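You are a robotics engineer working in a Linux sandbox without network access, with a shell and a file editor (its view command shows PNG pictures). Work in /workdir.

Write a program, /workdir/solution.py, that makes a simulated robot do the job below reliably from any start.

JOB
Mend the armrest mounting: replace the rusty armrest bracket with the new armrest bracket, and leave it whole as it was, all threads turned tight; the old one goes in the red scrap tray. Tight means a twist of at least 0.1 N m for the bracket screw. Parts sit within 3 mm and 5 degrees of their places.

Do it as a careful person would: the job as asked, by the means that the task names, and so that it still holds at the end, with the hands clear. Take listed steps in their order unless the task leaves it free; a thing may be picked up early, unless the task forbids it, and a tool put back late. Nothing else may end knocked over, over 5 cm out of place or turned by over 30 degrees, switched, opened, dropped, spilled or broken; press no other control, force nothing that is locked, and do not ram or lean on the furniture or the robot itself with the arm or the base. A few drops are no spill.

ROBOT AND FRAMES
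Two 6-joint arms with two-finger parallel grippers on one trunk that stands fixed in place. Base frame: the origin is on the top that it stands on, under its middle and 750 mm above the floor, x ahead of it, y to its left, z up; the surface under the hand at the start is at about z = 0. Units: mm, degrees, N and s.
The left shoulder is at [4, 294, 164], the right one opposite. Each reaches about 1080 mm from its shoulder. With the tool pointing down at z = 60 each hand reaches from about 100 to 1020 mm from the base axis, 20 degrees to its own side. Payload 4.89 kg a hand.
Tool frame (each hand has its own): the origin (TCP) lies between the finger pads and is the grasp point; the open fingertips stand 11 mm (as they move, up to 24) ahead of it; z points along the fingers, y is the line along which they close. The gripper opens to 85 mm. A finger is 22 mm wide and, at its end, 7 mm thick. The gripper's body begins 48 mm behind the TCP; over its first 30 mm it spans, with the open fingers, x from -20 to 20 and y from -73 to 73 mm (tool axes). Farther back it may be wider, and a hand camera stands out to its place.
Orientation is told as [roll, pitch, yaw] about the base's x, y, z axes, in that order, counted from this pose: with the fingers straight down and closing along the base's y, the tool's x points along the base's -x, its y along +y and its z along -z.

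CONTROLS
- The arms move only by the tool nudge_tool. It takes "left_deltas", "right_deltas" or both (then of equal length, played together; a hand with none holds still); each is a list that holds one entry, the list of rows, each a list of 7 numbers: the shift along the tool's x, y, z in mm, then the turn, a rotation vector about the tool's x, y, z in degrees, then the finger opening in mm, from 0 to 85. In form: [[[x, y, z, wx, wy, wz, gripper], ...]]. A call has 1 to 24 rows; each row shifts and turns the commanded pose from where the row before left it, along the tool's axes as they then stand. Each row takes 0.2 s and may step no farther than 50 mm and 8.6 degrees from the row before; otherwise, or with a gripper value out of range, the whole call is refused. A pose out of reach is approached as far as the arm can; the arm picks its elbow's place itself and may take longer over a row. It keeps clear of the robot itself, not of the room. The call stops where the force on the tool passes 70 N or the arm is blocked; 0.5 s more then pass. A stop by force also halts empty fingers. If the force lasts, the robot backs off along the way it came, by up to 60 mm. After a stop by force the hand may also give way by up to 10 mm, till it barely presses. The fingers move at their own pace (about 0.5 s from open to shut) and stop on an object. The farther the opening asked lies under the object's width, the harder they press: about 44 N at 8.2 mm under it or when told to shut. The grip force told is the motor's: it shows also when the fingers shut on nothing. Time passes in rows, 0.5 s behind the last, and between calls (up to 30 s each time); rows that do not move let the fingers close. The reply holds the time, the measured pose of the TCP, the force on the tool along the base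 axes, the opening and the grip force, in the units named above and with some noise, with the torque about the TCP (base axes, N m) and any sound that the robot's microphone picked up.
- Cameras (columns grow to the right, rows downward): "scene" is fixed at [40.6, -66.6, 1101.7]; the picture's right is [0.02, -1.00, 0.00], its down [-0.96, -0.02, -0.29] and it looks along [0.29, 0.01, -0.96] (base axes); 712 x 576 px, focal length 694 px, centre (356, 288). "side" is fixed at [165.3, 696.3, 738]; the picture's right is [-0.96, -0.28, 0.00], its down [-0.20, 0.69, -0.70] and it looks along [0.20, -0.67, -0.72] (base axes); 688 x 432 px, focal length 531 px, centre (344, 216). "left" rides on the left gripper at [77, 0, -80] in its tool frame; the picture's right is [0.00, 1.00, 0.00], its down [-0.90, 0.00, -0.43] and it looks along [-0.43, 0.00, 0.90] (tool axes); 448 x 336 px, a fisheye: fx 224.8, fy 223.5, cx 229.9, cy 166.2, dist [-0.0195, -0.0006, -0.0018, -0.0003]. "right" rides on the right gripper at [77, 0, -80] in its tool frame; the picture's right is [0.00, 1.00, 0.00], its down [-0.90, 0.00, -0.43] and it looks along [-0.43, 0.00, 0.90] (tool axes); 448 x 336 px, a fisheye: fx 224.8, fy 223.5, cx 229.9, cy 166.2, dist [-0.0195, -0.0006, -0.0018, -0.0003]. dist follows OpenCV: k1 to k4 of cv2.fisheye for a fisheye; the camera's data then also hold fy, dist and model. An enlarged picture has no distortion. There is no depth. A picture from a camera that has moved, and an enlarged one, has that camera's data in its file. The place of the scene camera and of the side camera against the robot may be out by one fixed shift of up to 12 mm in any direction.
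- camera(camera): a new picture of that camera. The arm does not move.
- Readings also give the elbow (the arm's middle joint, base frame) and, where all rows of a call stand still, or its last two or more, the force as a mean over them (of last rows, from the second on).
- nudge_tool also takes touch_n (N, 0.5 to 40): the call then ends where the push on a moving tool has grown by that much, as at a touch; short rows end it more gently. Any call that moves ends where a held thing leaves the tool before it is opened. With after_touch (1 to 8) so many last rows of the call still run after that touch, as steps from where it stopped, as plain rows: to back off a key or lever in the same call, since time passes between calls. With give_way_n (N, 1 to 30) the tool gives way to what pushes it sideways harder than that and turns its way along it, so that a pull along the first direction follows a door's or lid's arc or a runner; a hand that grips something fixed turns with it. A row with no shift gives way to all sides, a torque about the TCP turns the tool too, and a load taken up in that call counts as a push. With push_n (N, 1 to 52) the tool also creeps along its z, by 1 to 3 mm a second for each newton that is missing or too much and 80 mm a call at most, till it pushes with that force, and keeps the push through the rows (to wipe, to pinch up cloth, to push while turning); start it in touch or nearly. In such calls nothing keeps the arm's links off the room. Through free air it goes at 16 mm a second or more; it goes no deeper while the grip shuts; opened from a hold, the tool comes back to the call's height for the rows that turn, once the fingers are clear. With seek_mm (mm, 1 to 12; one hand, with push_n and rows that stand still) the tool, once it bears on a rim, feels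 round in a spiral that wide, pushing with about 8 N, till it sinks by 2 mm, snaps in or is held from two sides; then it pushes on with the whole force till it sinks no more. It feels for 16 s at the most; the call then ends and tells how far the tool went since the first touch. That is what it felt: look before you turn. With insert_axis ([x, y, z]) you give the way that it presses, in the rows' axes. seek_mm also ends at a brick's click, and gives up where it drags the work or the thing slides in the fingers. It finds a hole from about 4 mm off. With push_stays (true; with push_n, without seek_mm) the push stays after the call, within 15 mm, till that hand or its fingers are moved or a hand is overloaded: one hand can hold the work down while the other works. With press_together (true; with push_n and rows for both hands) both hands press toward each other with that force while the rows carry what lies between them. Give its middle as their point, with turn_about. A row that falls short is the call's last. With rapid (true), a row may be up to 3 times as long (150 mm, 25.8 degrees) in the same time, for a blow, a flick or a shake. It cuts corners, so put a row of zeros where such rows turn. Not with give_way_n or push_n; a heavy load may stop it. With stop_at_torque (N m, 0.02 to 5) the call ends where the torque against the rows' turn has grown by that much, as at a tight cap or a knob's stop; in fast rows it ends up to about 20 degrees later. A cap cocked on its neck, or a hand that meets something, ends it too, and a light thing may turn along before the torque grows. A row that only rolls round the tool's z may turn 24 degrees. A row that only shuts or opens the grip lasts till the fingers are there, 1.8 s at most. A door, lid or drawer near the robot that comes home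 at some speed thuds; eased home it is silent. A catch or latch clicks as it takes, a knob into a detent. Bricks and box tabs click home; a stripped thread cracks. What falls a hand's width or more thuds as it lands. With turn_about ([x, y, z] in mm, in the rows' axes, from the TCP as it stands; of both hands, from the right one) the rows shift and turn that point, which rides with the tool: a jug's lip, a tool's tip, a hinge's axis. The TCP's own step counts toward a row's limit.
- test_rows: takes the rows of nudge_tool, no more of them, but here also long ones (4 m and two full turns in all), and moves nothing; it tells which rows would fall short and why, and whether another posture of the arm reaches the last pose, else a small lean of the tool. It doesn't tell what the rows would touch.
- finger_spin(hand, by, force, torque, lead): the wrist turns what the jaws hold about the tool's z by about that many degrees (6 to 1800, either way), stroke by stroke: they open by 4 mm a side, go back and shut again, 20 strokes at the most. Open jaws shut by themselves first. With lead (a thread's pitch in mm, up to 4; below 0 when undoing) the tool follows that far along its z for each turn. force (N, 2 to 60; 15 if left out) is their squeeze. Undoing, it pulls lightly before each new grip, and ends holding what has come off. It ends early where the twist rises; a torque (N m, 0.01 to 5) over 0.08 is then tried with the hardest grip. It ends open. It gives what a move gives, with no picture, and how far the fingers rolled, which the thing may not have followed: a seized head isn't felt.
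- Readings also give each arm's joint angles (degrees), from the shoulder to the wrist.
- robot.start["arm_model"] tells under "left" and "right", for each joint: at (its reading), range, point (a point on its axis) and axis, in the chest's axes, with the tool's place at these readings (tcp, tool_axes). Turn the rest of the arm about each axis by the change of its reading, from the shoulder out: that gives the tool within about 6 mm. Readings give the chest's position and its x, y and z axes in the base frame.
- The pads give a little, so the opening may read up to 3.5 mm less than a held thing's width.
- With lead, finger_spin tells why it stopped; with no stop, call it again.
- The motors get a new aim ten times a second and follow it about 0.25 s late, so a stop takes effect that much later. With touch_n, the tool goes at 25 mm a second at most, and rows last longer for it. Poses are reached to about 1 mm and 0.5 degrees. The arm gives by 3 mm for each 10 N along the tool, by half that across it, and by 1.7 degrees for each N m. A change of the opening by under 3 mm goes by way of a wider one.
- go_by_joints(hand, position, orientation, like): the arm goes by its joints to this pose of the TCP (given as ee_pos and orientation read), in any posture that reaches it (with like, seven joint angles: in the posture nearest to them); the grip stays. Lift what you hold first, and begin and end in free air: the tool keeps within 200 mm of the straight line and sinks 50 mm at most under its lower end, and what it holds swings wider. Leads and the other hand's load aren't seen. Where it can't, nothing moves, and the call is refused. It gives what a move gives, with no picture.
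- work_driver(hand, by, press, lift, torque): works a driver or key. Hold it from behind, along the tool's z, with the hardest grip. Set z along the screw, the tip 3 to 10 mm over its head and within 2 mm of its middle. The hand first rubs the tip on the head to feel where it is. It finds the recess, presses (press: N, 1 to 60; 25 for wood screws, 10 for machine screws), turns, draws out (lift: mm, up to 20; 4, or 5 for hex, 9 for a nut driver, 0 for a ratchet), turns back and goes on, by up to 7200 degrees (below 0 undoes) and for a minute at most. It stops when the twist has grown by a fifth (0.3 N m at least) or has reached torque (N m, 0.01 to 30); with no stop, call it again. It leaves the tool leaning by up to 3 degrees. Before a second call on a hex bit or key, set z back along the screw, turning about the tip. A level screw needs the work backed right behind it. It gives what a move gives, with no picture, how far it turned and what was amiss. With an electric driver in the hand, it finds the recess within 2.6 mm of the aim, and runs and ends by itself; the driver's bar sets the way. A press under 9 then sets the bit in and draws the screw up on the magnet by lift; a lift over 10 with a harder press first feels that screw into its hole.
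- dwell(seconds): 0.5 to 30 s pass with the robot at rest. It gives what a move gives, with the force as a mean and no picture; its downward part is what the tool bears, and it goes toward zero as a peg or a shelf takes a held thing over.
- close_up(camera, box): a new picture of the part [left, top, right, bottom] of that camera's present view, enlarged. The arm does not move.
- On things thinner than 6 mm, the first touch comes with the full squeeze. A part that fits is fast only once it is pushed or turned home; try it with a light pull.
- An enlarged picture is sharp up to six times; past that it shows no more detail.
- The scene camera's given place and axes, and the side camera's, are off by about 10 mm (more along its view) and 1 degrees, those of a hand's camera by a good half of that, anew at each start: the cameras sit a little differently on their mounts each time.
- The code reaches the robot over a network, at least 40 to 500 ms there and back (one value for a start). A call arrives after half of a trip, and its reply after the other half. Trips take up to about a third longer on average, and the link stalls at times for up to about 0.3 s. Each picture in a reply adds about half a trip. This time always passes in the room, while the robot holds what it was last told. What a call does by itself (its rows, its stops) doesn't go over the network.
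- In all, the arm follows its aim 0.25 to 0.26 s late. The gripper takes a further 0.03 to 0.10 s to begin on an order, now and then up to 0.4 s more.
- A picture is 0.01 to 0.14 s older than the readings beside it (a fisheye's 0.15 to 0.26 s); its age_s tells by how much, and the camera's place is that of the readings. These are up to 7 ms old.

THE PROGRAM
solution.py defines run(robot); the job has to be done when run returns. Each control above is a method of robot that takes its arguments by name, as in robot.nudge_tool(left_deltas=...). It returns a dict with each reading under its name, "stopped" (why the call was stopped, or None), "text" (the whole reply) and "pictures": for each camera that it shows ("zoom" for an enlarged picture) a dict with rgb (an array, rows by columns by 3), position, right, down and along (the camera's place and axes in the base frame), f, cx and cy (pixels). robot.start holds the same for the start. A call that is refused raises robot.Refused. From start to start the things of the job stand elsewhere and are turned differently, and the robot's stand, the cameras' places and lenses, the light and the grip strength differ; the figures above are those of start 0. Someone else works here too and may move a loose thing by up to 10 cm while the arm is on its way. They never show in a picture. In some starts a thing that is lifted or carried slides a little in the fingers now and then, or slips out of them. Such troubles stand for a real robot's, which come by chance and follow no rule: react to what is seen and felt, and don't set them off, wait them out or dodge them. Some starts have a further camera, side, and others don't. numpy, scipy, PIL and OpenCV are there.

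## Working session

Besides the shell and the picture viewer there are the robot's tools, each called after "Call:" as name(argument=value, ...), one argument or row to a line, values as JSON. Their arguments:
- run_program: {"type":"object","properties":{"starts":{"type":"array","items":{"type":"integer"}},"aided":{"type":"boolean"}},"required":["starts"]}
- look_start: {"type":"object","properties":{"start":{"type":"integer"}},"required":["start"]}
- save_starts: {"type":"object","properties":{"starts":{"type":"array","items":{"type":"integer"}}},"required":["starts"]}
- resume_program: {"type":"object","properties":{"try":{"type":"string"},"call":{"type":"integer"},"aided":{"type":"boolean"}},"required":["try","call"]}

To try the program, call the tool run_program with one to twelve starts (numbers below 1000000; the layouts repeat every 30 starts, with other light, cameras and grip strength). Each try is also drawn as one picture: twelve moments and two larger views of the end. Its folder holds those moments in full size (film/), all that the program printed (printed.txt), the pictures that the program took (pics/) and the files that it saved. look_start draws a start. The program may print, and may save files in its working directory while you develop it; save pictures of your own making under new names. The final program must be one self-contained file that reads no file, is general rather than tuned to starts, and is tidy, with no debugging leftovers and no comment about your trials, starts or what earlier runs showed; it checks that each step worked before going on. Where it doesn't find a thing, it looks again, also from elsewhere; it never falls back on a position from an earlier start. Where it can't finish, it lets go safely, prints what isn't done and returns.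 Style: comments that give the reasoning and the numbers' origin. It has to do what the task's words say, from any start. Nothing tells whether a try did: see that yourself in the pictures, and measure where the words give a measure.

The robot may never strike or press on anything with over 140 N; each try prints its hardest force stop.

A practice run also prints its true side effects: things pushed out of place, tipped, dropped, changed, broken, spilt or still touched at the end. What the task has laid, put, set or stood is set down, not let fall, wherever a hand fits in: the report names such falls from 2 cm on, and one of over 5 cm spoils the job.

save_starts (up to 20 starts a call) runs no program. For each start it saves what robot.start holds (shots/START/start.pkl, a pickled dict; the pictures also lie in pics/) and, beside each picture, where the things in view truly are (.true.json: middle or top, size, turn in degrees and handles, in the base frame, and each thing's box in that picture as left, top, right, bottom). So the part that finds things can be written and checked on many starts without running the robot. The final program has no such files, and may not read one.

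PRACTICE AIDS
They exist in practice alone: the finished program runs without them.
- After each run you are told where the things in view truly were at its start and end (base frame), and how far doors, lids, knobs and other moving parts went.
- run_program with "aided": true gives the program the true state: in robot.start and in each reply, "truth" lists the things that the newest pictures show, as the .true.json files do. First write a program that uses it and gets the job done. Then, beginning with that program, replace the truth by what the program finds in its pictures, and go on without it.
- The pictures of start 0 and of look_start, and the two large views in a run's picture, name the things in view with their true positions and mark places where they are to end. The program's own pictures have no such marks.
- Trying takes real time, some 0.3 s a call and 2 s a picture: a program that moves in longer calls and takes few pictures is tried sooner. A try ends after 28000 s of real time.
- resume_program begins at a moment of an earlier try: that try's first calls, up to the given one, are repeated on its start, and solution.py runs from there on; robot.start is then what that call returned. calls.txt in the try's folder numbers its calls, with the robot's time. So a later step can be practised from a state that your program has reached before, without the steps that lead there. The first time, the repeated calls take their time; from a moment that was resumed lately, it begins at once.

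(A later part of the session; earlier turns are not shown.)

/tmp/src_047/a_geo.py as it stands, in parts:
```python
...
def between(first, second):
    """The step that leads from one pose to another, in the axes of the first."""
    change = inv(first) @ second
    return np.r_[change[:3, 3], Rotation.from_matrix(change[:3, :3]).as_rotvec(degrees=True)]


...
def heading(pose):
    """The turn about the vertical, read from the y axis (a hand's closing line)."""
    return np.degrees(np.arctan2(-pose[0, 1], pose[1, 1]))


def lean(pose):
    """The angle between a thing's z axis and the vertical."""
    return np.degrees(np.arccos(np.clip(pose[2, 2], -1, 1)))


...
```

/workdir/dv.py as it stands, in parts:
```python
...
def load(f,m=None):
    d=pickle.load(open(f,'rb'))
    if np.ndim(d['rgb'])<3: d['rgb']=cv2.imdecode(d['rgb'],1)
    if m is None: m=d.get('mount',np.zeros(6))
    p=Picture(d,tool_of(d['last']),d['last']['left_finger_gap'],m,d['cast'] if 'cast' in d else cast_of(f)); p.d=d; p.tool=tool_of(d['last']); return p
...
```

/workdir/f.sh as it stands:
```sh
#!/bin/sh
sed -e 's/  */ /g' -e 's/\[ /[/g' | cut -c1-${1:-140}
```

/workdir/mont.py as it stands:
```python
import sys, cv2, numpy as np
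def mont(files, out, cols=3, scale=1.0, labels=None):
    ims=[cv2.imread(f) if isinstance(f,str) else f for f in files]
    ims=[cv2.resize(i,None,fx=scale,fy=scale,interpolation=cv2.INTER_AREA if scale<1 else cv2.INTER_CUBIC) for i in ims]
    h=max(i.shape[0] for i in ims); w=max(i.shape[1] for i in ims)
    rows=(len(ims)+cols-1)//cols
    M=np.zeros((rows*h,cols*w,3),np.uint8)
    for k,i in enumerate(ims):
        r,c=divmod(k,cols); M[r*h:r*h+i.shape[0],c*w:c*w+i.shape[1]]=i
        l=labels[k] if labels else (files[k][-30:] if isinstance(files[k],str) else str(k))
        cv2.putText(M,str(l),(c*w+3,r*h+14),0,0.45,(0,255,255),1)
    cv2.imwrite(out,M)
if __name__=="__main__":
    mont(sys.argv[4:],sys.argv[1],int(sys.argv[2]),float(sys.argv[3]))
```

Call:
run_program(
  starts=[8,10,26,1,6,17],
  aided=true,
)

```text
start 8: the program ran to its end; ended at 753 s after 469 calls; force stops 1, the hardest at 70 N; side effects: none; picture: runs/051_start8/film.png
truly, at the start (base frame, mm): armrest bracket middle [206.0, 109.0, 37.0], turned -98.0 degrees; armrest bracket middle [355.0, -380.0, 79.0], turned 90.0 degrees; screw cover middle [355.0, -45.0, 84.0], turned -90.0 degrees; screw cover middle [355.0, -355.0, 84.0], turned -90.0 degrees; rusty armrest bracket middle [355.0, -20.0, 79.0], turned -90.0 degrees; scrap top [289.0, 337.0, 4.0], turned -94.0 degrees; seat leaflet middle [561.0, 327.0, 133.0], turned -93.0 degrees; screw block middle [415.0, 140.0, 6.0], turned -90.0 degrees; typist seat middle [355.0, -200.0, 43.0], turned -90.0 degrees
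truly, at the end (base frame, mm): armrest bracket middle [206.0, 109.0, 37.0], turned -98.0 degrees; armrest bracket middle [355.0, -379.0, 79.0], turned 90.0 degrees; bracket screw middle [416.0, 139.0, 12.0], turned -101.0 degrees; bracket screw middle [415.0, 106.0, 12.0], turned -69.0 degrees; screw cover middle [395.0, -155.0, 79.0], turned -90.0 degrees; screw cover middle [355.0, -354.0, 84.0], turned -90.0 degrees; rusty armrest bracket middle [355.0, -20.0, 79.0], turned -90.0 degrees; scrap top [289.0, 337.0, 4.0], turned -94.0 degrees; screw block middle [415.0, 140.0, 6.0], turned -90.0 degrees; seat leaflet middle [565.0, 348.0, 133.0], turned -93.0 degrees; bracket rest middle [206.0, 109.0, 14.0], turned -98.0 degrees; red scrap tray middle [289.0, 337.0, 13.0], turned -94.0 degrees; typist seat middle [355.0, -199.0, 43.0], turned -90.0 degrees; cross screwdriver middle [335.0, 482.0, 101.0], turned 3.0 degrees; electric cross screwdriver middle [252.0, 479.0, 159.0], turned 3.0 degrees
truly, parts that move: way bar (green end pushed in: it drives in; red: o slides from -5 (shut) to 5 (open) mm: -5 at the start, -5 to -5 on the way, -5 at the end; electric cross screwdriver shaft turns from 0 (shut) to 360 (open) degrees: 0 at the start, 0 to 15298.1 on the way, 15298.1 at the end
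trouble: stopped in row 1 (left hand): the held thing left the tool; the commanded pose is now the measured one   [t 263, call 162]
trouble: stopped in row 4 (left hand): the force on the tool passed its limit at 70 N (the readings are from after the stop); the commanded pose is now the measured one

start 10: the program ran to its end; ended at 1084 s after 665 calls; force stops 0; side effects: none; picture: runs/051_start10/film.png
truly, at the start (base frame, mm): armrest bracket middle [251.0, 97.0, 37.0], turned -97.0 degrees; armrest bracket middle [405.0, -430.0, 79.0], turned 90.0 degrees; screw cover middle [405.0, -95.0, 84.0], turned -90.0 degrees; screw cover middle [405.0, -405.0, 84.0], turned -90.0 degrees; rusty armrest bracket middle [405.0, -70.0, 79.0], turned -90.0 degrees; scrap top [256.0, 260.0, 4.0], turned -93.0 degrees; seat leaflet middle [625.0, 218.0, 133.0], turned -91.0 degrees; screw block middle [465.0, 90.0, 6.0], turned -90.0 degrees; typist seat middle [405.0, -250.0, 43.0], turned -90.0 degrees; cross screwdriver middle [398.0, 422.0, 101.0], turned -15.0 degrees; electric cross screwdriver middle [317.0, 445.0, 159.0], turned -15.0 degrees; bracket rest middle [251.0, 97.0, 14.0], turned -97.0 degrees
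truly, at the end (base frame, mm): armrest bracket middle [251.0, 97.0, 37.0], turned -97.0 degrees; armrest bracket middle [405.0, -430.0, 79.0], turned 90.0 degrees; bracket screw middle [404.0, -95.0, 78.0], turned 1.0 degrees; bracket screw middle [470.0, -95.0, 78.0], turned -164.0 degrees; screw cover middle [446.0, -204.0, 79.0], turned -90.0 degrees; screw cover middle [405.0, -405.0, 84.0], turned -90.0 degrees; rusty armrest bracket middle [405.0, -70.0, 79.0], turned -90.0 degrees; scrap top [256.0, 260.0, 4.0], turned -93.0 degrees; bracket rest middle [251.0, 97.0, 14.0], turned -97.0 degrees; screw block middle [465.0, 90.0, 6.0], turned -90.0 degrees; red scrap tray middle [256.0, 260.0, 13.0], turned -93.0 degrees; typist seat middle [405.0, -250.0, 43.0], turned -90.0 degrees; electric cross screwdriver middle [314.0, 442.0, 159.0], turned 4.0 degrees; cross screwdriver middle [398.0, 420.0, 101.0], turned -15.0 degrees; seat leaflet middle [625.0, 218.0, 133.0], turned -91.0 degrees
truly, parts that move: way bar (green end pushed in: it drives in; red: o slides from -5 (shut) to 5 (open) mm: -5 at the start, -5 to -5 on the way, -5 at the end; electric cross screwdriver shaft turns from 0 (shut) to 360 (open) degrees: 0 at the start, 0 to 15224.7 on the way, 15224.5 at the end
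trouble: the fingers met something on the way to the screw   [t 498, call 304]
trouble: the fingers met something on the way to the screw   [t 765, call 467]
trouble: the fingers met something on the way to the screw   [t 1079, call 662]
stopped: too long   [t 1082, call 664]
not done: screw 1 taken out; drop; screw 2 taken out; drop; screw 3 taken out   [t 1082, call 664]

start 26: the program ran to its end; ended at 921 s after 585 calls; force stops 0; side effects: none; picture: runs/051_start26/film.png
truly, at the start (base frame, mm): armrest bracket middle [195.0, 158.0, 37.0], turned -80.0 degrees; armrest bracket middle [405.0, -330.0, 79.0], turned 90.0 degrees; screw cover middle [405.0, 5.0, 84.0], turned -90.0 degrees; screw cover middle [405.0, -305.0, 84.0], turned -90.0 degrees; rusty armrest bracket middle [405.0, 30.0, 79.0], turned -90.0 degrees; scrap top [270.0, 348.0, 4.0], turned -94.0 degrees; seat leaflet middle [611.0, 350.0, 133.0], turned -87.0 degrees; typist seat middle [405.0, -150.0, 43.0], turned -90.0 degrees; cross screwdriver middle [403.0, 535.0, 101.0], turned 5.0 degrees; screw block middle [465.0, 190.0, 6.0], turned -90.0 degrees; electric cross screwdriver middle [320.0, 528.0, 159.0], turned 5.0 degrees; way bar (green end pushed in: it drives in; red: o middle [320.0, 533.0, 108.0], slid to -5.0 (shut -5.0, open 5.0); tool block middle [362.0, 531.0, 35.0], turned 5.0 degrees; electric cross screwdriver shaft middle [320.0, 528.0, 55.0], turned to 0.0 degrees (shut 0.0, open 360.0)
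truly, at the end (base frame, mm): armrest bracket middle [195.0, 158.0, 37.0], turned -80.0 degrees; armrest bracket middle [405.0, -329.0, 79.0], turned 90.0 degrees; bracket screw middle [462.0, 229.0, 12.0], turned -80.0 degrees; bracket screw middle [461.0, 197.0, 12.0], turned 78.0 degrees; bracket screw middle [471.0, 5.0, 78.0], turned 156.0 degrees; screw cover middle [448.0, -106.0, 79.0], turned -90.0 degrees; screw cover middle [405.0, -304.0, 84.0], turned -90.0 degrees; rusty armrest bracket middle [405.0, 30.0, 79.0], turned -90.0 degrees; scrap top [270.0, 348.0, 4.0], turned -94.0 degrees; screw block middle [461.0, 196.0, 6.0], turned -94.0 degrees; seat leaflet middle [611.0, 350.0, 133.0], turned -87.0 degrees; red scrap tray middle [270.0, 348.0, 13.0], turned -94.0 degrees; cross screwdriver middle [404.0, 535.0, 101.0], turned 5.0 degrees; electric cross screwdriver middle [319.0, 529.0, 159.0], turned 5.0 degrees; bracket rest middle [195.0, 158.0, 14.0], turned -80.0 degrees; way bar (green end pushed in: it drives in; red: o middle [319.0, 533.0, 108.0], slid to -5.0 (shut -5.0, open 5.0)
truly, parts that move: way bar (green end pushed in: it drives in; red: o slides from -5 (shut) to 5 (open) mm: -5 at the start, -5 to -5 on the way, -5 at the end; electric cross screwdriver shaft turns from 0 (shut) to 360 (open) degrees: 0 at the start, 0 to 17188.2 on the way, 17188.2 at the end
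trouble: the fingers met something on the way to the screw   [t 300, call 188]
trouble: the fingers shut to 6 mm, not on the screw   [t 343, call 215]
trouble: the screw stopped 6.6 mm short of its place   [t 480, call 302]
trouble: a move was refused: row 1 steps farther than a row can; nothing moved   [t 506, call 316]
trouble: the screw stopped 3.6 mm short of its place   [t 774, call 489]
trouble: the screw stopped 4.3 mm short of its place   [t 815, call 518]
trouble: stopped in row 19 (left hand): the held thing left the tool; the commanded pose is now the measured one   [t 821, call 521]
stopped: enough   [t 918, call 583]
not done: drop; screw 3 taken out   [t 918, call 583]

start 1: the program ran to its end; ended at 665 s after 417 calls; force stops 0; side effects: none; picture: runs/051_start1/film.png
truly, at the start (base frame, mm): armrest bracket middle [264.0, 203.0, 37.0], turned -116.0 degrees; armrest bracket middle [405.0, -330.0, 79.0], turned 90.0 degrees; screw cover middle [405.0, 5.0, 84.0], turned -90.0 degrees; screw cover middle [405.0, -305.0, 84.0], turned -90.0 degrees; rusty armrest bracket middle [405.0, 30.0, 79.0], turned -90.0 degrees; scrap top [333.0, 404.0, 4.0], turned -90.0 degrees; seat leaflet middle [601.0, 339.0, 133.0], turned -92.0 degrees; screw block middle [465.0, 190.0, 6.0], turned -90.0 degrees; typist seat middle [405.0, -150.0, 43.0], turned -90.0 degrees; cross screwdriver middle [423.0, 536.0, 101.0], turned -1.0 degrees; electric cross screwdriver middle [339.0, 538.0, 159.0], turned -1.0 degrees; red scrap tray middle [333.0, 404.0, 13.0], turned -90.0 degrees; bracket rest middle [264.0, 203.0, 14.0], turned -116.0 degrees; way bar (green end pushed in: it drives in; red: o middle [339.0, 543.0, 108.0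], slid to -5.0 (shut -5.0, open 5.0); tool block middle [382.0, 536.0, 35.0], turned -1.0 degrees; electric cross screwdriver shaft middle [339.0, 537.0, 55.0], turned to 0.0 degrees (shut 0.0, open 360.0)
truly, at the end (base frame, mm): armrest bracket middle [264.0, 203.0, 37.0], turned -116.0 degrees; armrest bracket middle [405.0, -330.0, 79.0], turned 90.0 degrees; bracket screw middle [466.0, 189.0, 12.0], turned -9.0 degrees; bracket screw middle [464.0, 155.0, 12.0], turned 136.0 degrees; screw cover middle [445.0, -105.0, 79.0], turned -90.0 degrees; screw cover middle [405.0, -305.0, 84.0], turned -90.0 degrees; rusty armrest bracket middle [405.0, 30.0, 79.0], turned -90.0 degrees; scrap top [333.0, 404.0, 4.0], turned -90.0 degrees; screw block middle [465.0, 190.0, 6.0], turned -90.0 degrees; seat leaflet middle [601.0, 339.0, 133.0], turned -92.0 degrees; bracket rest middle [264.0, 203.0, 14.0], turned -116.0 degrees; typist seat middle [405.0, -150.0, 43.0], turned -90.0 degrees; red scrap tray middle [333.0, 404.0, 13.0], turned -90.0 degrees; cross screwdriver middle [423.0, 536.0, 101.0], turned -1.0 degrees; electric cross screwdriver middle [342.0, 535.0, 159.0], turned -1.0 degrees; way bar (green end pushed in: it drives in; red: o middle [341.0, 540.0, 109.0], slid to -5.0 (shut -5.0, open 5.0)
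truly, parts that move: way bar (green end pushed in: it drives in; red: o slides from -5 (shut) to 5 (open) mm: -5 at the start, -5 to -5 on the way, -5 at the end; electric cross screwdriver shaft turns from 0 (shut) to 360 (open) degrees: 0 at the start, 0 to 17171.5 on the way, 17171.5 at the end

start 6: the program ran to its end; ended at 652 s after 411 calls; force stops 0; side effects: none; picture: runs/051_start6/film.png
truly, at the start (base frame, mm): armrest bracket middle [231.0, 154.0, 37.0], turned -103.0 degrees; armrest bracket middle [405.0, -380.0, 79.0], turned 90.0 degrees; screw cover middle [405.0, -45.0, 84.0], turned -90.0 degrees; screw cover middle [405.0, -355.0, 84.0], turned -90.0 degrees; rusty armrest bracket middle [405.0, -20.0, 79.0], turned -90.0 degrees; scrap top [329.0, 334.0, 4.0], turned -96.0 degrees; seat leaflet middle [619.0, 329.0, 133.0], turned -91.0 degrees; typist seat middle [405.0, -200.0, 43.0], turned -90.0 degrees; screw block middle [465.0, 140.0, 6.0], turned -90.0 degrees; red scrap tray middle [329.0, 334.0, 13.0], turned -96.0 degrees; cross screwdriver middle [322.0, 487.0, 101.0], turned -1.0 degrees
truly, at the end (base frame, mm): armrest bracket middle [231.0, 154.0, 37.0], turned -103.0 degrees; armrest bracket middle [405.0, -380.0, 79.0], turned 90.0 degrees; bracket screw middle [465.0, 106.0, 12.0], turned -121.0 degrees; screw cover middle [446.0, -155.0, 79.0], turned -90.0 degrees; screw cover middle [405.0, -355.0, 84.0], turned -90.0 degrees; rusty armrest bracket middle [405.0, -20.0, 79.0], turned -90.0 degrees; scrap top [329.0, 334.0, 4.0], turned -96.0 degrees; screw block middle [465.0, 140.0, 6.0], turned -90.0 degrees; seat leaflet middle [620.0, 329.0, 133.0], turned -91.0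 degrees; bracket rest middle [231.0, 154.0, 14.0], turned -103.0 degrees; red scrap tray middle [329.0, 334.0, 13.0], turned -96.0 degrees; typist seat middle [405.0, -200.0, 43.0], turned -90.0 degrees; cross screwdriver middle [322.0, 487.0, 101.0], turned -2.0 degrees
truly, parts that move: way bar (green end pushed in: it drives in; red: o slides from -5 (shut) to 5 (open) mm: -5 at the start, -5 to -5 on the way, -5 at the end; electric cross screwdriver shaft turns from 0 (shut) to 360 (open) degrees: 0 at the start, 0 to 17643.3 on the way, 17643.2 at the end
trouble: the fingers met something on the way to the screw   [t 430, call 267]

start 17: the program ran to its end; ended at 660 s after 439 calls; force stops 0; side effects: none; picture: runs/051_start17/film.png
truly, at the start (base frame, mm): armrest bracket middle [293.0, 101.0, 37.0], turned -79.0 degrees; armrest bracket middle [405.0, -430.0, 79.0], turned 90.0 degrees; screw cover middle [405.0, -95.0, 84.0], turned -90.0 degrees; screw cover middle [405.0, -405.0, 84.0], turned -90.0 degrees; rusty armrest bracket middle [405.0, -70.0, 79.0], turned -90.0 degrees; scrap top [354.0, 284.0, 4.0], turned -89.0 degrees; seat leaflet middle [622.0, 274.0, 133.0], turned -89.0 degrees; screw block middle [465.0, 90.0, 6.0], turned -90.0 degrees; typist seat middle [405.0, -250.0, 43.0], turned -90.0 degrees; cross screwdriver middle [442.0, 419.0, 101.0], turned 3.0 degrees; bracket rest middle [293.0, 101.0, 14.0], turned -79.0 degrees; red scrap tray middle [354.0, 284.0, 13.0], turned -89.0 degrees
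truly, at the end (base frame, mm): armrest bracket middle [293.0, 101.0, 37.0], turned -79.0 degrees; armrest bracket middle [405.0, -430.0, 79.0], turned 90.0 degrees; bracket screw middle [464.0, 124.0, 12.0], turned -40.0 degrees; bracket screw middle [464.0, 89.0, 12.0], turned -72.0 degrees; bracket screw middle [465.0, 56.0, 12.0], turned 54.0 degrees; screw cover middle [446.0, -205.0, 79.0], turned -90.0 degrees; screw cover middle [405.0, -405.0, 84.0], turned -90.0 degrees; rusty armrest bracket middle [405.0, -70.0, 79.0], turned -90.0 degrees; scrap top [354.0, 284.0, 4.0], turned -89.0 degrees; screw block middle [465.0, 90.0, 6.0], turned -90.0 degrees; bracket rest middle [293.0, 101.0, 14.0], turned -79.0 degrees; seat leaflet middle [622.0, 274.0, 133.0], turned -89.0 degrees; red scrap tray middle [354.0, 284.0, 13.0], turned -89.0 degrees; electric cross screwdriver middle [360.0, 415.0, 159.0], turned 3.0 degrees; cross screwdriver middle [442.0, 419.0, 101.0], turned 3.0 degrees; typist seat middle [405.0, -250.0, 43.0], turned -90.0 degrees
truly, parts that move: electric cross screwdriver shaft turns from 0 (shut) to 360 (open) degrees: 0 at the start, -0.1 to 14854.4 on the way, 14854.4 at the end; way bar (green end pushed in: it drives in; red: o slides from -5 (shut) to 5 (open) mm: -5 at the start, -5 to -5 on the way, -5 at the end
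```

```bash
cd /workdir; sed -n '/done: the driver put back/,$p' runs/051_start8/dev.txt | ./f.sh 170 | head -40; echo ======; sed -n '/done: the driver put back/,$p' runs/051_start10/dev.txt | ./f.sh 170 | head -50
```

```text
done: the driver put back [t 203, call 124]
 p032 RUSTY OK [354.8 -45.3 75. ] -0.0 [0.9, 0.9] [1.0, 1.0] err [-0.2 -0.3 0. ] tilt 0/0
 p033 SCREW OK [288.5 -45.8 85.4] -0.1 [0.78, 0.92] [1.0] err [1.1 -1. -0.1] tilt 0/5
 grip t 216.6 [288.8, -45.3, 105.1] [0.1, -0.5, 0.2] F [1.2, 3.3, 0.3] T [0.05, 0.0, 0.04] gap 10.3 
 > heard: thud t 222.7
 dropped 0 -28 52
done: drop [t 224, call 137]
 -- recover t 224.3 call 137
 p038 BRASS OK [246.7 10.7 5.7] tilt 75 to -10 err [-0.2 -0.5 -0.2] tilt 74
 touch t 260.6 [253.6, 17.9, 25.5] [0.2, 40.3, 89.7] F [-0.2, -1.0, -0.1] T [-0.02, -0.01, 0.01] gap 25.1 
 STOP t 263.0 [253.7, 18.6, 28.9] [0.2, 40.3, 89.7] F [0.2, -0.3, 0.6] T [-0.04, -0.01, -0.01] gap 4.8 e commanded pose is now the measured one
trouble: stopped in row 1 (left hand): the held thing left the tool; the commanded pose is now the measured one [t 263, call 162]
 -- recover t 266.1 call 164
 p043 BRASS OK [251. 7. 6.] tilt 75 to -10 err [0.1 -1.3 0. ] tilt 74
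 grip t 305.7 [258.2, 13.8, 25.5] [0.0, 40.0, 89.9] F [0.8, 1.5, 4.8] T [-0.04, -0.02, -0.02] gap 14.9 
 -- lay_out t 309.6 call 190
 touch t 317.9 [376.0, -239.8, 96.8] [-0.1, -25.0, 60.3] F [-0.2, -0.9, 0.5] T [-0.01, 0.01, 0.04] gap 14.9 
 -- recover t 320.6 call 195
 p048 BRASS OK [381.6 -221. 75.9] tilt 75 to -40 err [0.2 -0.7 -0. ] tilt 74
 grip t 357.6 [379.1, -218.3, 95.6] [0.0, 0.2, -40.1] F [0.7, 0.6, 0.3] T [0.03, -0.01, 0.01] gap 10.9 
 -- stand_up t 361.3 call 221
 p049 RUSTY OK [354.8 -45.6 75. ] -0.1 [0.9, 0.9] [1.0, 1.0] err [-0.2 -0.6 0. ] tilt 0/0
 p050 SCREW OK [288. -42.7 101.6] -89.3 [0.57, 0.8] [1.0] err [0.4 0.5 -0.9] tilt 9/7
 touch t 378.9 [288.9, -58.3, 96.6] [0.4, 62.8, -89.6] F [-1.2, -0.7, -0.1] T [0.02, -0.04, 0.04] gap 10.9 
 release: off [-0. 0.1 -0.9 0.2 -0.2 0. ]
 p051 RUSTY OK [354.8 -45.4 75. ] -0.0 [0.89, 0.9] [1.0, 1.0] err [-0.2 -0.4 0. ] tilt 0/0
 p052 SCREW OK [288.8 -45.2 85.4] 0.1 [0.86, 0.91] [1.0] err [0.4 -0.3 -0.1] tilt 0/5
 grip t 396.7 [289.0, -44.8, 105.2] [0.0, 0.0, 0.2] F [-0.9, 1.4, 1.9] T [0.03, 0.0, 0.0] gap 10.7 
 p053 BLOCK OK [414.6 139.5 12. ] -90.0 [0.94, 0.94] [1.0] err [-0.4 -0.5 -0. ] tilt 0/0
 p054 SCREW OK [413.9 173.7 37.9] 0.0 [0.57, 0.83] [1.0] err [0.3 -1.3 0.4] tilt 0/3
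 touch t 414.0 [414.8, 172.9, 39.5] [0.0, 0.0, 0.2] F [0.2, -0.1, 1.1] T [-0.01, 0.0, 0.01] gap 10.3 
 release: off [0. -0.6 0.3 -0. -0. 0. ]
 p055 SCREW OK [414.5 172.1 19.5] -0.1 [0.47, 0.85] [1.0] err [-0.3 -0.8 -0. ] tilt 0/2
done: screw 1 taken out [t 416, call 255]
 p056 RUSTY OK [354.9 -45.4 75. ] -0.0 [0.87, 0.88] [1.0, 1.0] err [-0.1 -0.4 0. ] tilt 0/0
 p057 SCREW OK [354.8 -45.1 85.5] 0.0 [0.93, 0.93] [1.0] err [0.2 -1. 0. ] tilt 0/3
 grip t 428.1 [355.1, -45.1, 104.3] [0.4, 0.0, -0.2] F [-0.6, 3.5, 3.1] T [0.1, 0.0, 0.02] gap 10.6 
 dropped 1 78 161
done: drop [t 436, call 268]
 -- recover t 436.0 call 268
======
done: the driver put back [t 212, call 130]
 p035 RUSTY OK [404.6 -93.7 75. ] 0.3 [0.9, 0.9] [1.0, 1.0] err [-0.5 1.3 0. ] tilt 0/0
 p036 SCREW OK [339.3 -93.8 85.4] 0.1 [0.82, 0.92] [1.0] err [0.8 1.1 -0.1] tilt 0/4
 grip t 226.5 [339.1, -94.8, 103.5] [0.1, 0.0, -0.2] F [0.0, 0.0, 0.3] T [-0.02, -0.01, 0.01] gap 10.3 
 > heard: thud t 233.1
 dropped 0 -19 65
done: drop [t 235, call 143]
 -- recover t 234.6 call 143
 p041 BRASS NONE [240. 136.6 64.1] tilt 0 to -180 
 p044 BRASS NONE [157.9 54. 27.3] tilt 0 to -180 
 p047 BRASS NONE [266.5 140.9 45.2] tilt 0 to -180 
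 p052 BRASS NONE [278.2 136.5 30.5] tilt 0 to -180 
 p056 BRASS NONE [269. 128.9 77.6] tilt 0 to -180 
 p059 BRASS NONE [273. 134.5 106.1] tilt 0 to -180 
 p062 BRASS OK [248.3 132.5 53.2] tilt 75 to -0 
 p065 BRASS NONE [236.5 138. 50.8] tilt 0 to -180 
 p068 BRASS NONE [454.7 128.6 17.2] tilt 0 to -180 
 p072 BRASS NONE [244.8 132.8 101.4] tilt 0 to -180 
 p076 BRASS NONE [402.7 -32.1 93.7] tilt 0 to -180 
 p081 BRASS NONE [416.5 -35.7 79.9] tilt 0 to -180 err [12.5 59.3 -5.6] tilt 0
 p084 BRASS OK [420.7 -62.1 0. ] tilt 180 to 90 err [-0.3 0.9 -0.5] tilt 180
 touch t 498.4 [419.8, 4.9, 69.9] [0.1, 55.3, 90.1] F [0.0, 0.8, 0.5] T [0.03, -0.02, 0.01] gap 15.0 
trouble: the fingers met something on the way to the screw [t 498, call 304]
 -- recover t 501.9 call 306
 p089 BRASS OK [292.7 150.7 63.1] tilt 75 to -40 
 p092 BRASS OK [273.1 126. 59.6] tilt 75 to 150 
 p095 BRASS NONE [334.2 34.8 30.1] tilt 0 to -180 
 p101 BRASS NONE [240.1 134.8 63.5] tilt 0 to -180 
 p104 BRASS NONE [281.9 130.2 56.8] tilt 0 to -180 
 p107 BRASS OK [271.2 131.4 55. ] tilt 75 to 180 
 p110 BRASS OK [277.9 127.2 32.8] tilt 75 to 70 
 p113 BRASS NONE [275.6 137.3 11.3] tilt 0 to -180 
 p116 BRASS NONE [279. 138.8 27.5] tilt 0 to -180 
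 p119 BRASS NONE [276.4 130. 105. ] tilt 0 to -180 
 p123 BRASS NONE [293. 113.9 120.8] tilt 0 to -180 
 p126 BRASS NONE [296.2 106.7 82. ] tilt 0 to -180 
 p129 BRASS NONE [302.6 99.1 27.9] tilt 0 to -180 
 p132 BRASS OK [261.8 124.1 38. ] tilt 75 to 170 
 touch t 764.9 [268.1, 123.0, 82.0] [0.0, 0.0, -10.3] F [0.7, 0.6, 1.3] T [0.0, -0.01, 0.01] gap 20.1 
trouble: the fingers met something on the way to the screw [t 765, call 467]
 -- recover t 767.8 call 469
 p137 BRASS NONE [269.6 132.4 68.2] tilt 0 to -180 
 p140 BRASS NONE [154. 55.8 13.6] tilt 0 to -180 
 p144 BRASS NONE [271. 133.7 54.6] tilt 0 to -180 
 p147 BRASS OK [247.7 132.9 55.4] tilt 75 to -0 
 p150 BRASS NONE [154.8 57.6 26.8] tilt 0 to -180 
 p153 BRASS NONE [336.2 132. 14.2] tilt 0 to -180 
 p157 BRASS NONE [243.3 130.5 69.8] tilt 0 to -180 
 p160 BRASS NONE [452. 128.6 23.7] tilt 0 to -180 
 p165 BRASS NONE [304.9 95.6 10.4] tilt 0 to -180 
```

```bash
cd /workdir; sed -n '/done: the driver put back/,$p' runs/051_start26/dev.txt | ./f.sh 170 | head -110
```

```text
done: the driver put back [t 213, call 130]
 p033 RUSTY OK [406.2 5.6 75. ] 0.1 [0.87, 0.87] [1.0, 1.0] err [1.2 0.6 0. ] tilt 0/0
 p034 SCREW OK [339.8 5.8 85.5] 0.0 [0.92, 0.92] [1.0] err [1.3 0.8 0. ] tilt 0/3
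 grip t 226.7 [340.4, 5.2, 103.6] [0.0, 0.0, 0.1] F [0.3, -0.5, 0.0] T [0.04, -0.01, -0.02] gap 10.9 
 > heard: thud t 232.8
 dropped 0 -17 68
done: drop [t 234, call 143]
 -- recover t 234.3 call 143
 p037 BRASS NONE [209.9 206.4 27.1] tilt 0 to -180 
 p040 BRASS NONE [220.6 193.8 73.7] tilt 0 to -180 
 p043 BRASS NONE [214.2 193.9 36.7] tilt 0 to -180 
 p046 BRASS OK [484.5 144.8 6.9] tilt 75 to -10 err [1.6 0.5 0.9] tilt 74
 touch t 300.5 [490.8, 144.7, 35.5] [-0.1, 0.0, -30.4] F [-0.2, -0.4, 3.3] T [-0.01, 0.05, 0.01] gap 20.6 
trouble: the fingers met something on the way to the screw [t 300, call 188]
 -- recover t 303.7 call 190
 p051 BRASS OK [484.3 144.9 6.8] tilt 75 to -10 err [1.4 0.6 0.8] tilt 74
 grip t 343.1 [497.2, 144.1, 25.7] [0.0, 0.1, 0.4] F [0.0, -0.3, 0.1] T [-0.01, -0.01, 0.01] gap 5.6 
trouble: the fingers shut to 6 mm, not on the screw [t 343, call 215]
 -- recover t 346.5 call 217
 p056 BRASS OK [481.3 143.3 6.4] tilt 75 to 10 err [1.5 0.6 0.5] tilt 74
 grip t 386.5 [485.8, 146.0, 26.6] [0.2, -25.3, -29.8] F [-0.6, 0.3, 5.5] T [-0.01, 0.02, -0.03] gap 11.2 
 -- lay_out t 390.3 call 243
 touch t 398.3 [426.2, -189.5, 96.6] [-0.2, -24.8, 0.3] F [-0.2, -0.5, -0.2] T [0.0, -0.01, -0.01] gap 11.2 
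 -- recover t 401.1 call 248
 p061 BRASS OK [422.2 -188.9 76.2] tilt 75 to 20 err [1. 0.6 0.3] tilt 74
 grip t 435.9 [419.6, -190.1, 95.8] [-0.5, -0.1, 19.7] F [0.2, 0.0, -0.4] T [0.0, -0.01, 0.03] gap 10.7 
 -- stand_up t 440.2 call 274
 p062 RUSTY OK [406. 5.5 75. ] 0.0 [0.88, 0.9] [1.0, 1.0] err [1. 0.5 0. ] tilt 0/0
 p063 SCREW OK [342.1 8.7 103.5] -93.4 [0.5, 0.7] [1.0] err [-0.2 -1.2 -1.3] tilt 16/25
 touch t 457.4 [336.7, -9.7, 99.8] [32.5, 70.7, -57.8] F [-0.2, 0.5, -0.3] T [0.0, 0.0, -0.01] gap 10.7 
 touch t 460.9 [338.7, -8.7, 100.0] [32.6, 70.8, -57.7] F [0.0, 0.6, 0.3] T [0.04, 0.03, 0.02] gap 10.7 
 touch t 464.2 [336.1, -9.1, 99.7] [32.5, 70.7, -57.7] F [0.0, -0.3, 0.1] T [-0.02, -0.01, 0.02] gap 10.7 
 touch t 467.8 [337.6, -7.5, 99.7] [32.4, 70.7, -57.8] F [-0.5, 0.3, 0.8] T [-0.08, -0.03, 0.01] gap 10.7 
 touch t 471.6 [337.5, -9.7, 99.4] [32.1, 70.6, -58.1] F [0.0, 0.5, 0.3] T [-0.02, 0.0, 0.04] gap 10.7 
 touch t 475.1 [341.6, -9.6, 99.6] [32.7, 70.8, -57.5] F [-0.5, 0.2, 0.4] T [0.01, 0.0, -0.01] gap 10.7 
 touch t 479.5 [334.2, -9.6, 99.8] [32.4, 70.8, -57.9] F [-0.2, -0.6, 2.4] T [-0.22, 0.0, -0.01] gap 10.7 
trouble: the screw stopped 6.6 mm short of its place [t 480, call 302]
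 -- lay_out t 481.9 call 303
 touch t 490.5 [427.6, -191.4, 94.9] [0.3, 0.0, 0.1] F [0.5, -0.8, 0.7] T [0.0, -0.01, 0.02] gap 10.7 
 -- recover t 493.2 call 308
 STOP t 505.5 [458.3, -174.5, 246.4] [-0.1, -0.1, -135.2] F [1.3, -0.6, 1.2] T [-0.01, -0.05, -0.01] gap 59.7 
trouble: a move was refused: row 1 steps farther than a row can; nothing moved [t 506, call 316]
 -- recover t 508.7 call 318
 p070 BRASS OK [430.9 -191.6 76.2] tilt 75 to -0 err [1.2 0.4 0.3] tilt 74
 grip t 547.5 [426.4, -191.5, 95.6] [-0.1, 0.2, -0.1] F [-0.3, -0.2, -0.4] T [0.02, 0.0, -0.03] gap 10.7 
 -- stand_up t 551.4 call 345
 p071 RUSTY OK [406.1 5.7 75. ] 0.0 [0.92, 0.92] [1.0, 1.0] err [1.1 0.7 0. ] tilt 0/0
 p072 SCREW NONE [342.5 9.1 98.4] -90.0 [0.66, 0.72] [1.0] err [0.5 -0.5 -0.9] tilt 11/12
 touch t 567.4 [340.7, -5.0, 101.9] [0.1, 63.1, -90.3] F [-0.1, -0.1, 0.8] T [0.0, -0.03, -0.01] gap 10.7 
 touch t 570.9 [340.8, -6.7, 101.3] [0.1, 63.1, -90.3] F [-0.7, 0.6, 0.8] T [0.0, 0.02, -0.01] gap 10.7 
 touch t 574.0 [339.1, -5.8, 101.9] [0.1, 63.1, -90.3] F [-0.2, 0.3, 1.2] T [0.02, 0.0, -0.03] gap 10.7 
 touch t 577.4 [340.0, -6.4, 101.8] [0.2, 63.1, -90.3] F [0.1, 1.1, 1.1] T [-0.01, 0.01, -0.04] gap 10.7 
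 touch t 582.6 [340.2, -8.5, 97.5] [0.1, 63.2, -90.3] F [-0.1, -1.0, 2.3] T [0.02, -0.03, 0.0] gap 10.7 
 release: off [2. 0.3 -1. -0. 0.2 -0.4]
 p073 RUSTY OK [406.5 5.7 75. ] 0.2 [0.89, 0.89] [1.0, 1.0] err [1.4 0.7 0. ] tilt 0/0
 p074 SCREW OK [340.2 5.3 85.4] 0.1 [0.88, 0.91] [1.0] err [1.6 0.4 -0.1] tilt 0/3
 grip t 601.7 [341.2, 5.0, 103.9] [0.0, 0.0, 0.0] F [0.3, -0.2, 0.2] T [0.0, 0.01, -0.01] gap 10.7 
 p075 BLOCK OK [462.2 196.3 12. ] -94.2 [0.28, 0.93] [1.0] err [1.2 0.3 0. ] tilt 0/0
 touch t 617.3 [464.7, 229.0, 38.2] [0.0, 0.0, 0.0] F [-0.6, -0.4, 0.4] T [0.01, 0.0, 0.01] gap 10.4 
 release: off [-0.7 -1.2 0.3 0. 0. 0. ]
 p077 SCREW OK [463.7 229.4 19.4] -0.1 [0.5, 0.91] [1.0] err [2. 0.4 -0.1] tilt 0/2
done: screw 1 taken out [t 620, call 391]
 p078 RUSTY OK [406.4 5.5 75. ] 0.1 [0.87, 0.87] [1.0, 1.0] err [1.3 0.5 0. ] tilt 0/0
 p079 SCREW OK [406. 5.1 85.4] -0.0 [0.84, 0.9] [1.0] err [1.6 0.1 -0.1] tilt 0/4
 grip t 632.1 [405.6, 5.3, 103.1] [0.0, 0.0, 0.0] F [-0.7, 0.1, 0.8] T [-0.02, -0.02, 0.0] gap 10.8 
 > heard: thud t 639.7
 dropped 1 80 166
done: drop [t 641, call 404]
 -- recover t 641.0 call 404
 p084 BRASS OK [488.2 187.6 6. ] tilt 75 to -90 err [1.2 0.4 0.1] tilt 74
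 grip t 678.8 [493.6, 180.8, 24.3] [0.0, 0.0, 0.1] F [0.2, -0.1, 1.6] T [0.0, 0.03, 0.0] gap 15.7 
 -- lay_out t 682.5 call 430
 touch t 691.1 [426.9, -191.1, 94.4] [0.1, 0.0, 59.7] F [-0.7, 0.2, 0.1] T [-0.01, 0.01, 0.04] gap 15.7 
 -- recover t 693.8 call 435
 p089 BRASS OK [419.7 -193.7 76.4] tilt 75 to -30 err [1. -0.3 0.4] tilt 74
 grip t 731.5 [417.0, -193.0, 97.1] [-0.1, 0.3, -30.2] F [0.3, -0.5, 0.0] T [0.0, 0.01, 0.01] gap 10.6 
 -- stand_up t 735.2 call 461
 p090 RUSTY OK [406.1 5.5 75. ] 0.1 [0.89, 0.89] [1.0, 1.0] err [1.1 0.5 0. ] tilt 0/0
 p091 SCREW OK [341.2 8.8 103.3] -90.3 [0.5, 0.76] [1.0] err [1.1 -1. -0.7] tilt 13/22
 touch t 751.7 [337.8, -11.5, 97.7] [3.3, 72.7, -86.9] F [0.1, 0.9, 0.9] T [0.0, -0.02, 0.0] gap 10.6 
 touch t 755.1 [339.6, -10.8, 97.6] [3.3, 72.7, -86.9] F [-0.6, 0.0, 0.7] T [0.0, 0.0, 0.01] gap 10.6 
 touch t 758.5 [337.5, -11.2, 97.6] [3.3, 72.7, -86.9] F [0.7, 0.2, 0.7] T [0.01, -0.02, -0.01] gap 10.6 
 touch t 762.1 [339.0, -8.4, 97.7] [3.3, 72.7, -86.9] F [0.0, 0.5, 0.1] T [0.03, -0.01, 0.01] gap 10.6 
 touch t 765.8 [338.0, -12.1, 97.1] [3.3, 72.7, -86.9] F [0.4, -0.6, 0.0] T [-0.01, -0.05, 0.0] gap 10.6 
 touch t 769.5 [341.6, -12.0, 97.6] [3.3, 72.7, -86.9] F [0.1, -0.3, 0.8] T [-0.01, -0.02, -0.03] gap 10.6 
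 touch t 773.5 [337.0, -10.4, 97.6] [3.3, 72.7, -86.9] F [-0.2, 0.2, 1.3] T [0.0, 0.03, 0.02] gap 10.6 
trouble: the screw stopped 3.6 mm short of its place [t 774, call 489]
 -- stand_up t 775.9 call 490
 p092 RUSTY OK [405.9 5.4 75. ] 0.0 [0.92, 0.92] [1.0, 1.0] err [0.9 0.4 0. ] tilt 0/0
 p093 SCREW NONE [339.7 12.7 102.7] -90.4 [0.7, 0.76] [1.0] err [1.6 -1. -1.3] tilt 12/22
 touch t 793.0 [338.1, -7.3, 100.8] [0.1, 63.3, -90.0] F [1.0, 0.0, 1.2] T [-0.01, -0.04, 0.01] gap 10.6 
 touch t 796.5 [339.7, -6.5, 100.8] [0.1, 63.3, -90.0] F [-0.7, -0.1, 0.0] T [0.01, 0.05, -0.01] gap 10.6 
 touch t 799.8 [338.3, -6.5, 100.8] [0.1, 63.3, -90.0] F [0.7, 0.5, 0.5] T [0.01, 0.0, 0.04] gap 10.6 
 touch t 803.4 [339.8, -5.1, 100.8] [0.1, 63.2, -90.0] F [0.5, 0.0, 0.4] T [0.01, 0.02, -0.04] gap 10.6 
 touch t 806.9 [338.4, -8.2, 100.0] [0.1, 63.2, -90.0] F [-0.3, -0.3, -0.3] T [0.0, 0.01, -0.03] gap 10.6 
 touch t 810.5 [342.9, -6.6, 100.8] [0.1, 63.2, -90.0] F [0.6, 0.0, -0.1] T [0.05, -0.02, -0.01] gap 10.6 
 touch t 814.2 [335.4, -7.0, 100.7] [0.1, 63.3, -90.0] F [-0.1, -0.2, 1.3] T [0.0, -0.03, -0.01] gap 10.6 
trouble: the screw stopped 4.3 mm short of its place [t 815, call 518]
 -- lay_out t 816.4 call 519
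 STOP t 821.3 [427.2, -189.6, 126.4] [-0.3, 0.0, 0.1] F [0.2, -0.3, 0.0] T [0.01, -0.01, 0.0] gap 5.2 e commanded pose is now the measured one
trouble: stopped in row 19 (left hand): the held thing left the tool; the commanded pose is now the measured one [t 821, call 521]
 -- recover t 824.4 call 523
 p098 BRASS OK [416.7 -170.2 76.5] tilt 75 to 30 err [1. 0.4 0.6] tilt 74
 grip t 859.3 [413.5, -171.8, 96.6] [-0.1, 0.1, 30.0] F [0.5, -0.3, 0.5] T [0.01, 0.02, 0.01] gap 10.7 
 -- stand_up t 862.8 call 549
 p099 RUSTY OK [406.1 5.7 75. ] 0.0 [0.87, 0.87] [1.0, 1.0] err [1. 0.7 0. ] tilt 0/0
 p100 SCREW OK [342.4 11.9 99.2] -91.5 [0.56, 0.72] [1.0] err [-0.3 1.5 -2.2] tilt 16/12
 touch t 880.5 [339.5, -8.3, 96.2] [-0.8, 63.3, -90.5] F [-1.5, -3.0, -0.5] T [-0.08, 0.01, -0.02] gap 10.2 
 release: off [0.4 -0.7 -1.3 -0.3 0.3 0.3]
 p101 RUSTY OK [406.6 5.8 75. ] -0.1 [0.88, 0.88] [1.0, 1.0] err [1.7 0.8 0. ] tilt 0/0
```

```bash
cd /workdir; sed -n '/dropped 1/,$p' runs/051_start8/dev.txt | ./f.sh 170 | head -24; python3 - <<'E'
from dv import *
M=pickle.load(open('runs/051_start8/moves.pkl','rb'))
for m in M:
    if 436<m[8]<500: print(m[8],m[5],m[3][:3,3],round(heading(m[3])),round(180-lean(m[3])),between(m[3],m[4]),m[9])
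E
python3 - <<'E'
import json,glob
for f in sorted(glob.glob('/workdir/shots/8/*/*.true.json')+glob.glob('/workdir/shots/8/*.true.json'))[:4]:
    for t in json.load(open(f)):
        if 'leaflet' in t['name']: print(f,t)
E
```

```text
 dropped 1 78 161
done: drop [t 436, call 268]
 -- recover t 436.0 call 268
 p062 BRASS NONE [246.3 144.9 84.1] tilt 0 to -180 
 p065 BRASS NONE [234.2 135.6 42.8] tilt 0 to -180 
 p068 BRASS NONE [254.7 132.8 120.7] tilt 0 to -180 
 p070 BRASS NONE [234.7 147.7 36.8] tilt 0 to -180 
 STOP t 510.4 [498.1, 134.1, 151.5] [-0.2, -0.3, -135.0] F [0.0, 0.5, 0.9] T [0.0, 0.01, -0.02] gap 60.4 e commanded pose is now the measured one
trouble: stopped in row 4 (left hand): the force on the tool passed its limit at 70 N (the readings are from after the stop); the commanded pose is now the measured one [
 -- recover t 513.2 call 318
 p076 BRASS NONE [236.1 135.8 51.5] tilt 0 to -180 
 p079 BRASS NONE [247. 144.3 88.9] tilt 0 to -180 
 p081 BRASS NONE [233.1 147.5 34.8] tilt 0 to -180 
 p085 BRASS OK [471.3 115.7 5.4] tilt 75 to -0 err [0.6 -0.3 -0.5] tilt 74
 grip t 607.9 [468.2, 115.2, 25.7] [0.1, 0.2, -0.2] F [0.3, -0.3, -0.4] T [0.02, 0.02, 0.01] gap 10.7 
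 -- stand_up t 611.6 call 376
 p086 RUSTY OK [354.8 -45.2 75. ] -0.1 [0.89, 0.89] [1.0, 1.0] err [-0.2 -0.2 0. ] tilt 0/0
 p087 SCREW OK [288.7 -43.2 102.2] -89.7 [0.41, 0.75] [1.0] err [-0.2 -0.4 -0.2] tilt 12/9
 touch t 628.9 [288.5, -58.8, 100.9] [0.5, 62.9, -90.0] F [0.3, -0.1, 0.8] T [-0.02, -0.01, -0.01] gap 10.7 
 touch t 632.3 [289.6, -58.4, 100.8] [0.5, 62.9, -90.0] F [-0.2, 0.1, 0.7] T [0.01, 0.01, -0.03] gap 10.7 
 touch t 635.6 [287.2, -58.5, 100.9] [0.5, 62.9, -90.0] F [-0.1, 0.1, 0.5] T [0.0, -0.01, 0.0] gap 10.7 
 touch t 639.2 [289.1, -57.8, 97.7] [0.5, 62.9, -90.0] F [0.1, 0.3, 0.0] T [-0.01, 0.0, 0.04] gap 10.7 
 release: off [-0.7 0.6 0.6 0.1 -0.1 -0.5]
 p088 RUSTY OK [354.7 -45.3 75. ] -0.0 [0.91, 0.91] [1.0, 1.0] err [-0.3 -0.3 0. ] tilt 0/0
439.4 13 [439.81 116.12 420.09] 0 0 [-0.29 -0.32  0.69 -0.    0.2   0.1 ] [-0.1, -0.3, 0.2]
441.9 6 [439.81 236.12 420.09] 0 0 [ 1.21  0.98  0.89  0.2  -0.3  -0.5 ] [0.1, -0.2, 0.4]
447.8 24 [266.39 163.57 245.09] -135 0 [ 0.59  0.27 -0.11 -0.    0.1   0.3 ] [0.4, 0.2, 0.4]
448.9 2 [266.39 163.57 201.57] -135 0 [ 0.24 -0.51 -0.13  0.2  -0.   -0.1 ] [-0.4, -0.1, -0.5]
453.5 17 [223.06 159.41 201.57] -30 0 [ 0.5   0.15 -0.43 -0.   -0.3   0.  ] [0.3, 0.0, 0.3]
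458.3 18 [238.29 118.64 201.57] 75 0 [-0.18  0.35 -0.33 -0.4  -0.1   0.1 ] [-0.1, 0.3, 0.8]
465.1 24 [252.3  147.72 201.68] -98 0 [-0.08  0.31 -0.02 -0.03 -0.09 -0.13] [0.0, -0.2, -0.2]
467.1 7 [254.24 154.27 160.28] -135 0 [ 0.14 -0.05 -0.62 -0.1  -0.2  -0.  ] [0.3, -0.1, 0.0]
469.5 6 [248.71 158.82 160.28] -120 0 [-0.01  0.22 -0.32 -0.    0.2   0.2 ] [0.0, 0.8, -0.8]
471.8 6 [242.2  161.8  160.28] -105 0 [ 0.94 -0.35  0.18 -0.1   0.2   0.1 ] [0.0, 0.4, 0.2]
475.3 8 [274.78 151.53 238.11] -135 0 [ 0.27 -0.11  0.21 -0.    0.   -0.4 ] [-1.0, 0.4, 0.0]
479.7 17 [231.45 147.37 238.11] -30 0 [-0.63  0.4  -0.39  0.1   0.    0.3 ] [0.1, -0.8, -0.1]
484.7 19 [246.69 106.6  238.11] 75 0 [-0.23 -0.47 -0.09 -0.2   0.   -0.2 ] [-0.2, 0.6, 0.4]
491.4 24 [327.97 168.73 238.14] -86 12 [ 0.25 -0.25 -0.22 -0.19 -0.19  0.11] [0.1, -0.3, -0.7]
494.1 10 [295.86 207.54 172.58] -135 15 [ 0.03  1.04 -0.96  0.17 -0.2  -0.1 ] [0.2, 0.4, -1.4]
497.1 9 [235.63 233.29 172.58] -90 15 [ 0.03 -0.43  0.08 -0.4   0.   -0.  ] [-0.9, 0.5, -0.2]Traceback (most recent call last):
  File "<stdin>", line 4, in <module>
TypeError: string indices must be integers, not 'str'
```

```bash
cd /workdir; python3 - <<'E'
import json,glob
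for s in (8,10,26):
  for f in sorted(glob.glob(f'/workdir/shots/{s}/*/*scene*.true.json'))[:1]:
    d=json.load(open(f)); L=d if isinstance(d,list) else [v for k,v in d.items() if isinstance(v,list) and v and isinstance(v[0],dict)][0]
    for t in L:
        if 'leaflet' in t['name'] or 'screw block' in t['name']: print(s,t)
E
ls runs/051_start8/film | head -20; grep -n "70 N" runs/051_start8/calls.txt | cut -c1-300
```

```text
8 {'name': 'seat leaflet', 'centre': [561.0, 327.0, 133.0], 'size': [420.0, 193.0, 265.0], 'yaw': -93.0, 'tilt': 0, 'foot_top_z': [0.0, 265.0], 'box': [230, 348, 315, 576]}
8 {'name': 'screw block', 'centre': [415.0, 140.0, 6.0], 'size': [100.0, 32.0, 12.0], 'yaw': -90.0, 'tilt': 0, 'foot_top_z': [0.0, 12.0], 'box': [279, 328, 305, 369]}
10 {'name': 'seat leaflet', 'centre': [625.0, 218.0, 133.0], 'size': [420.0, 193.0, 265.0], 'yaw': -91.0, 'tilt': 0, 'foot_top_z': [0.0, 265.0], 'box': [94, 110, 326, 327]}
10 {'name': 'screw block', 'centre': [465.0, 90.0, 6.0], 'size': [100.0, 32.0, 12.0], 'yaw': -90.0, 'tilt': 0, 'foot_top_z': [0.0, 12.0], 'box': [272, 275, 326, 309]}
26 {'name': 'seat leaflet', 'centre': [611.0, 350.0, 133.0], 'size': [420.0, 193.0, 265.0], 'yaw': -87.0, 'tilt': 0, 'foot_top_z': [0.0, 265.0], 'box': [101, 101, 333, 272]}
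26 {'name': 'screw block', 'centre': [465.0, 190.0, 6.0], 'size': [100.0, 32.0, 12.0], 'yaw': -90.0, 'tilt': 0, 'foot_top_z': [0.0, 12.0], 'box': [289, 250, 337, 272]}
00_0s.png
01_27s.png
02_65s.png
03_91s.png
04_141s.png
05_180s.png
06_251s.png
07_314s.png
08_436s.png
09_538s.png
10_706s.png
11_753s.png
```

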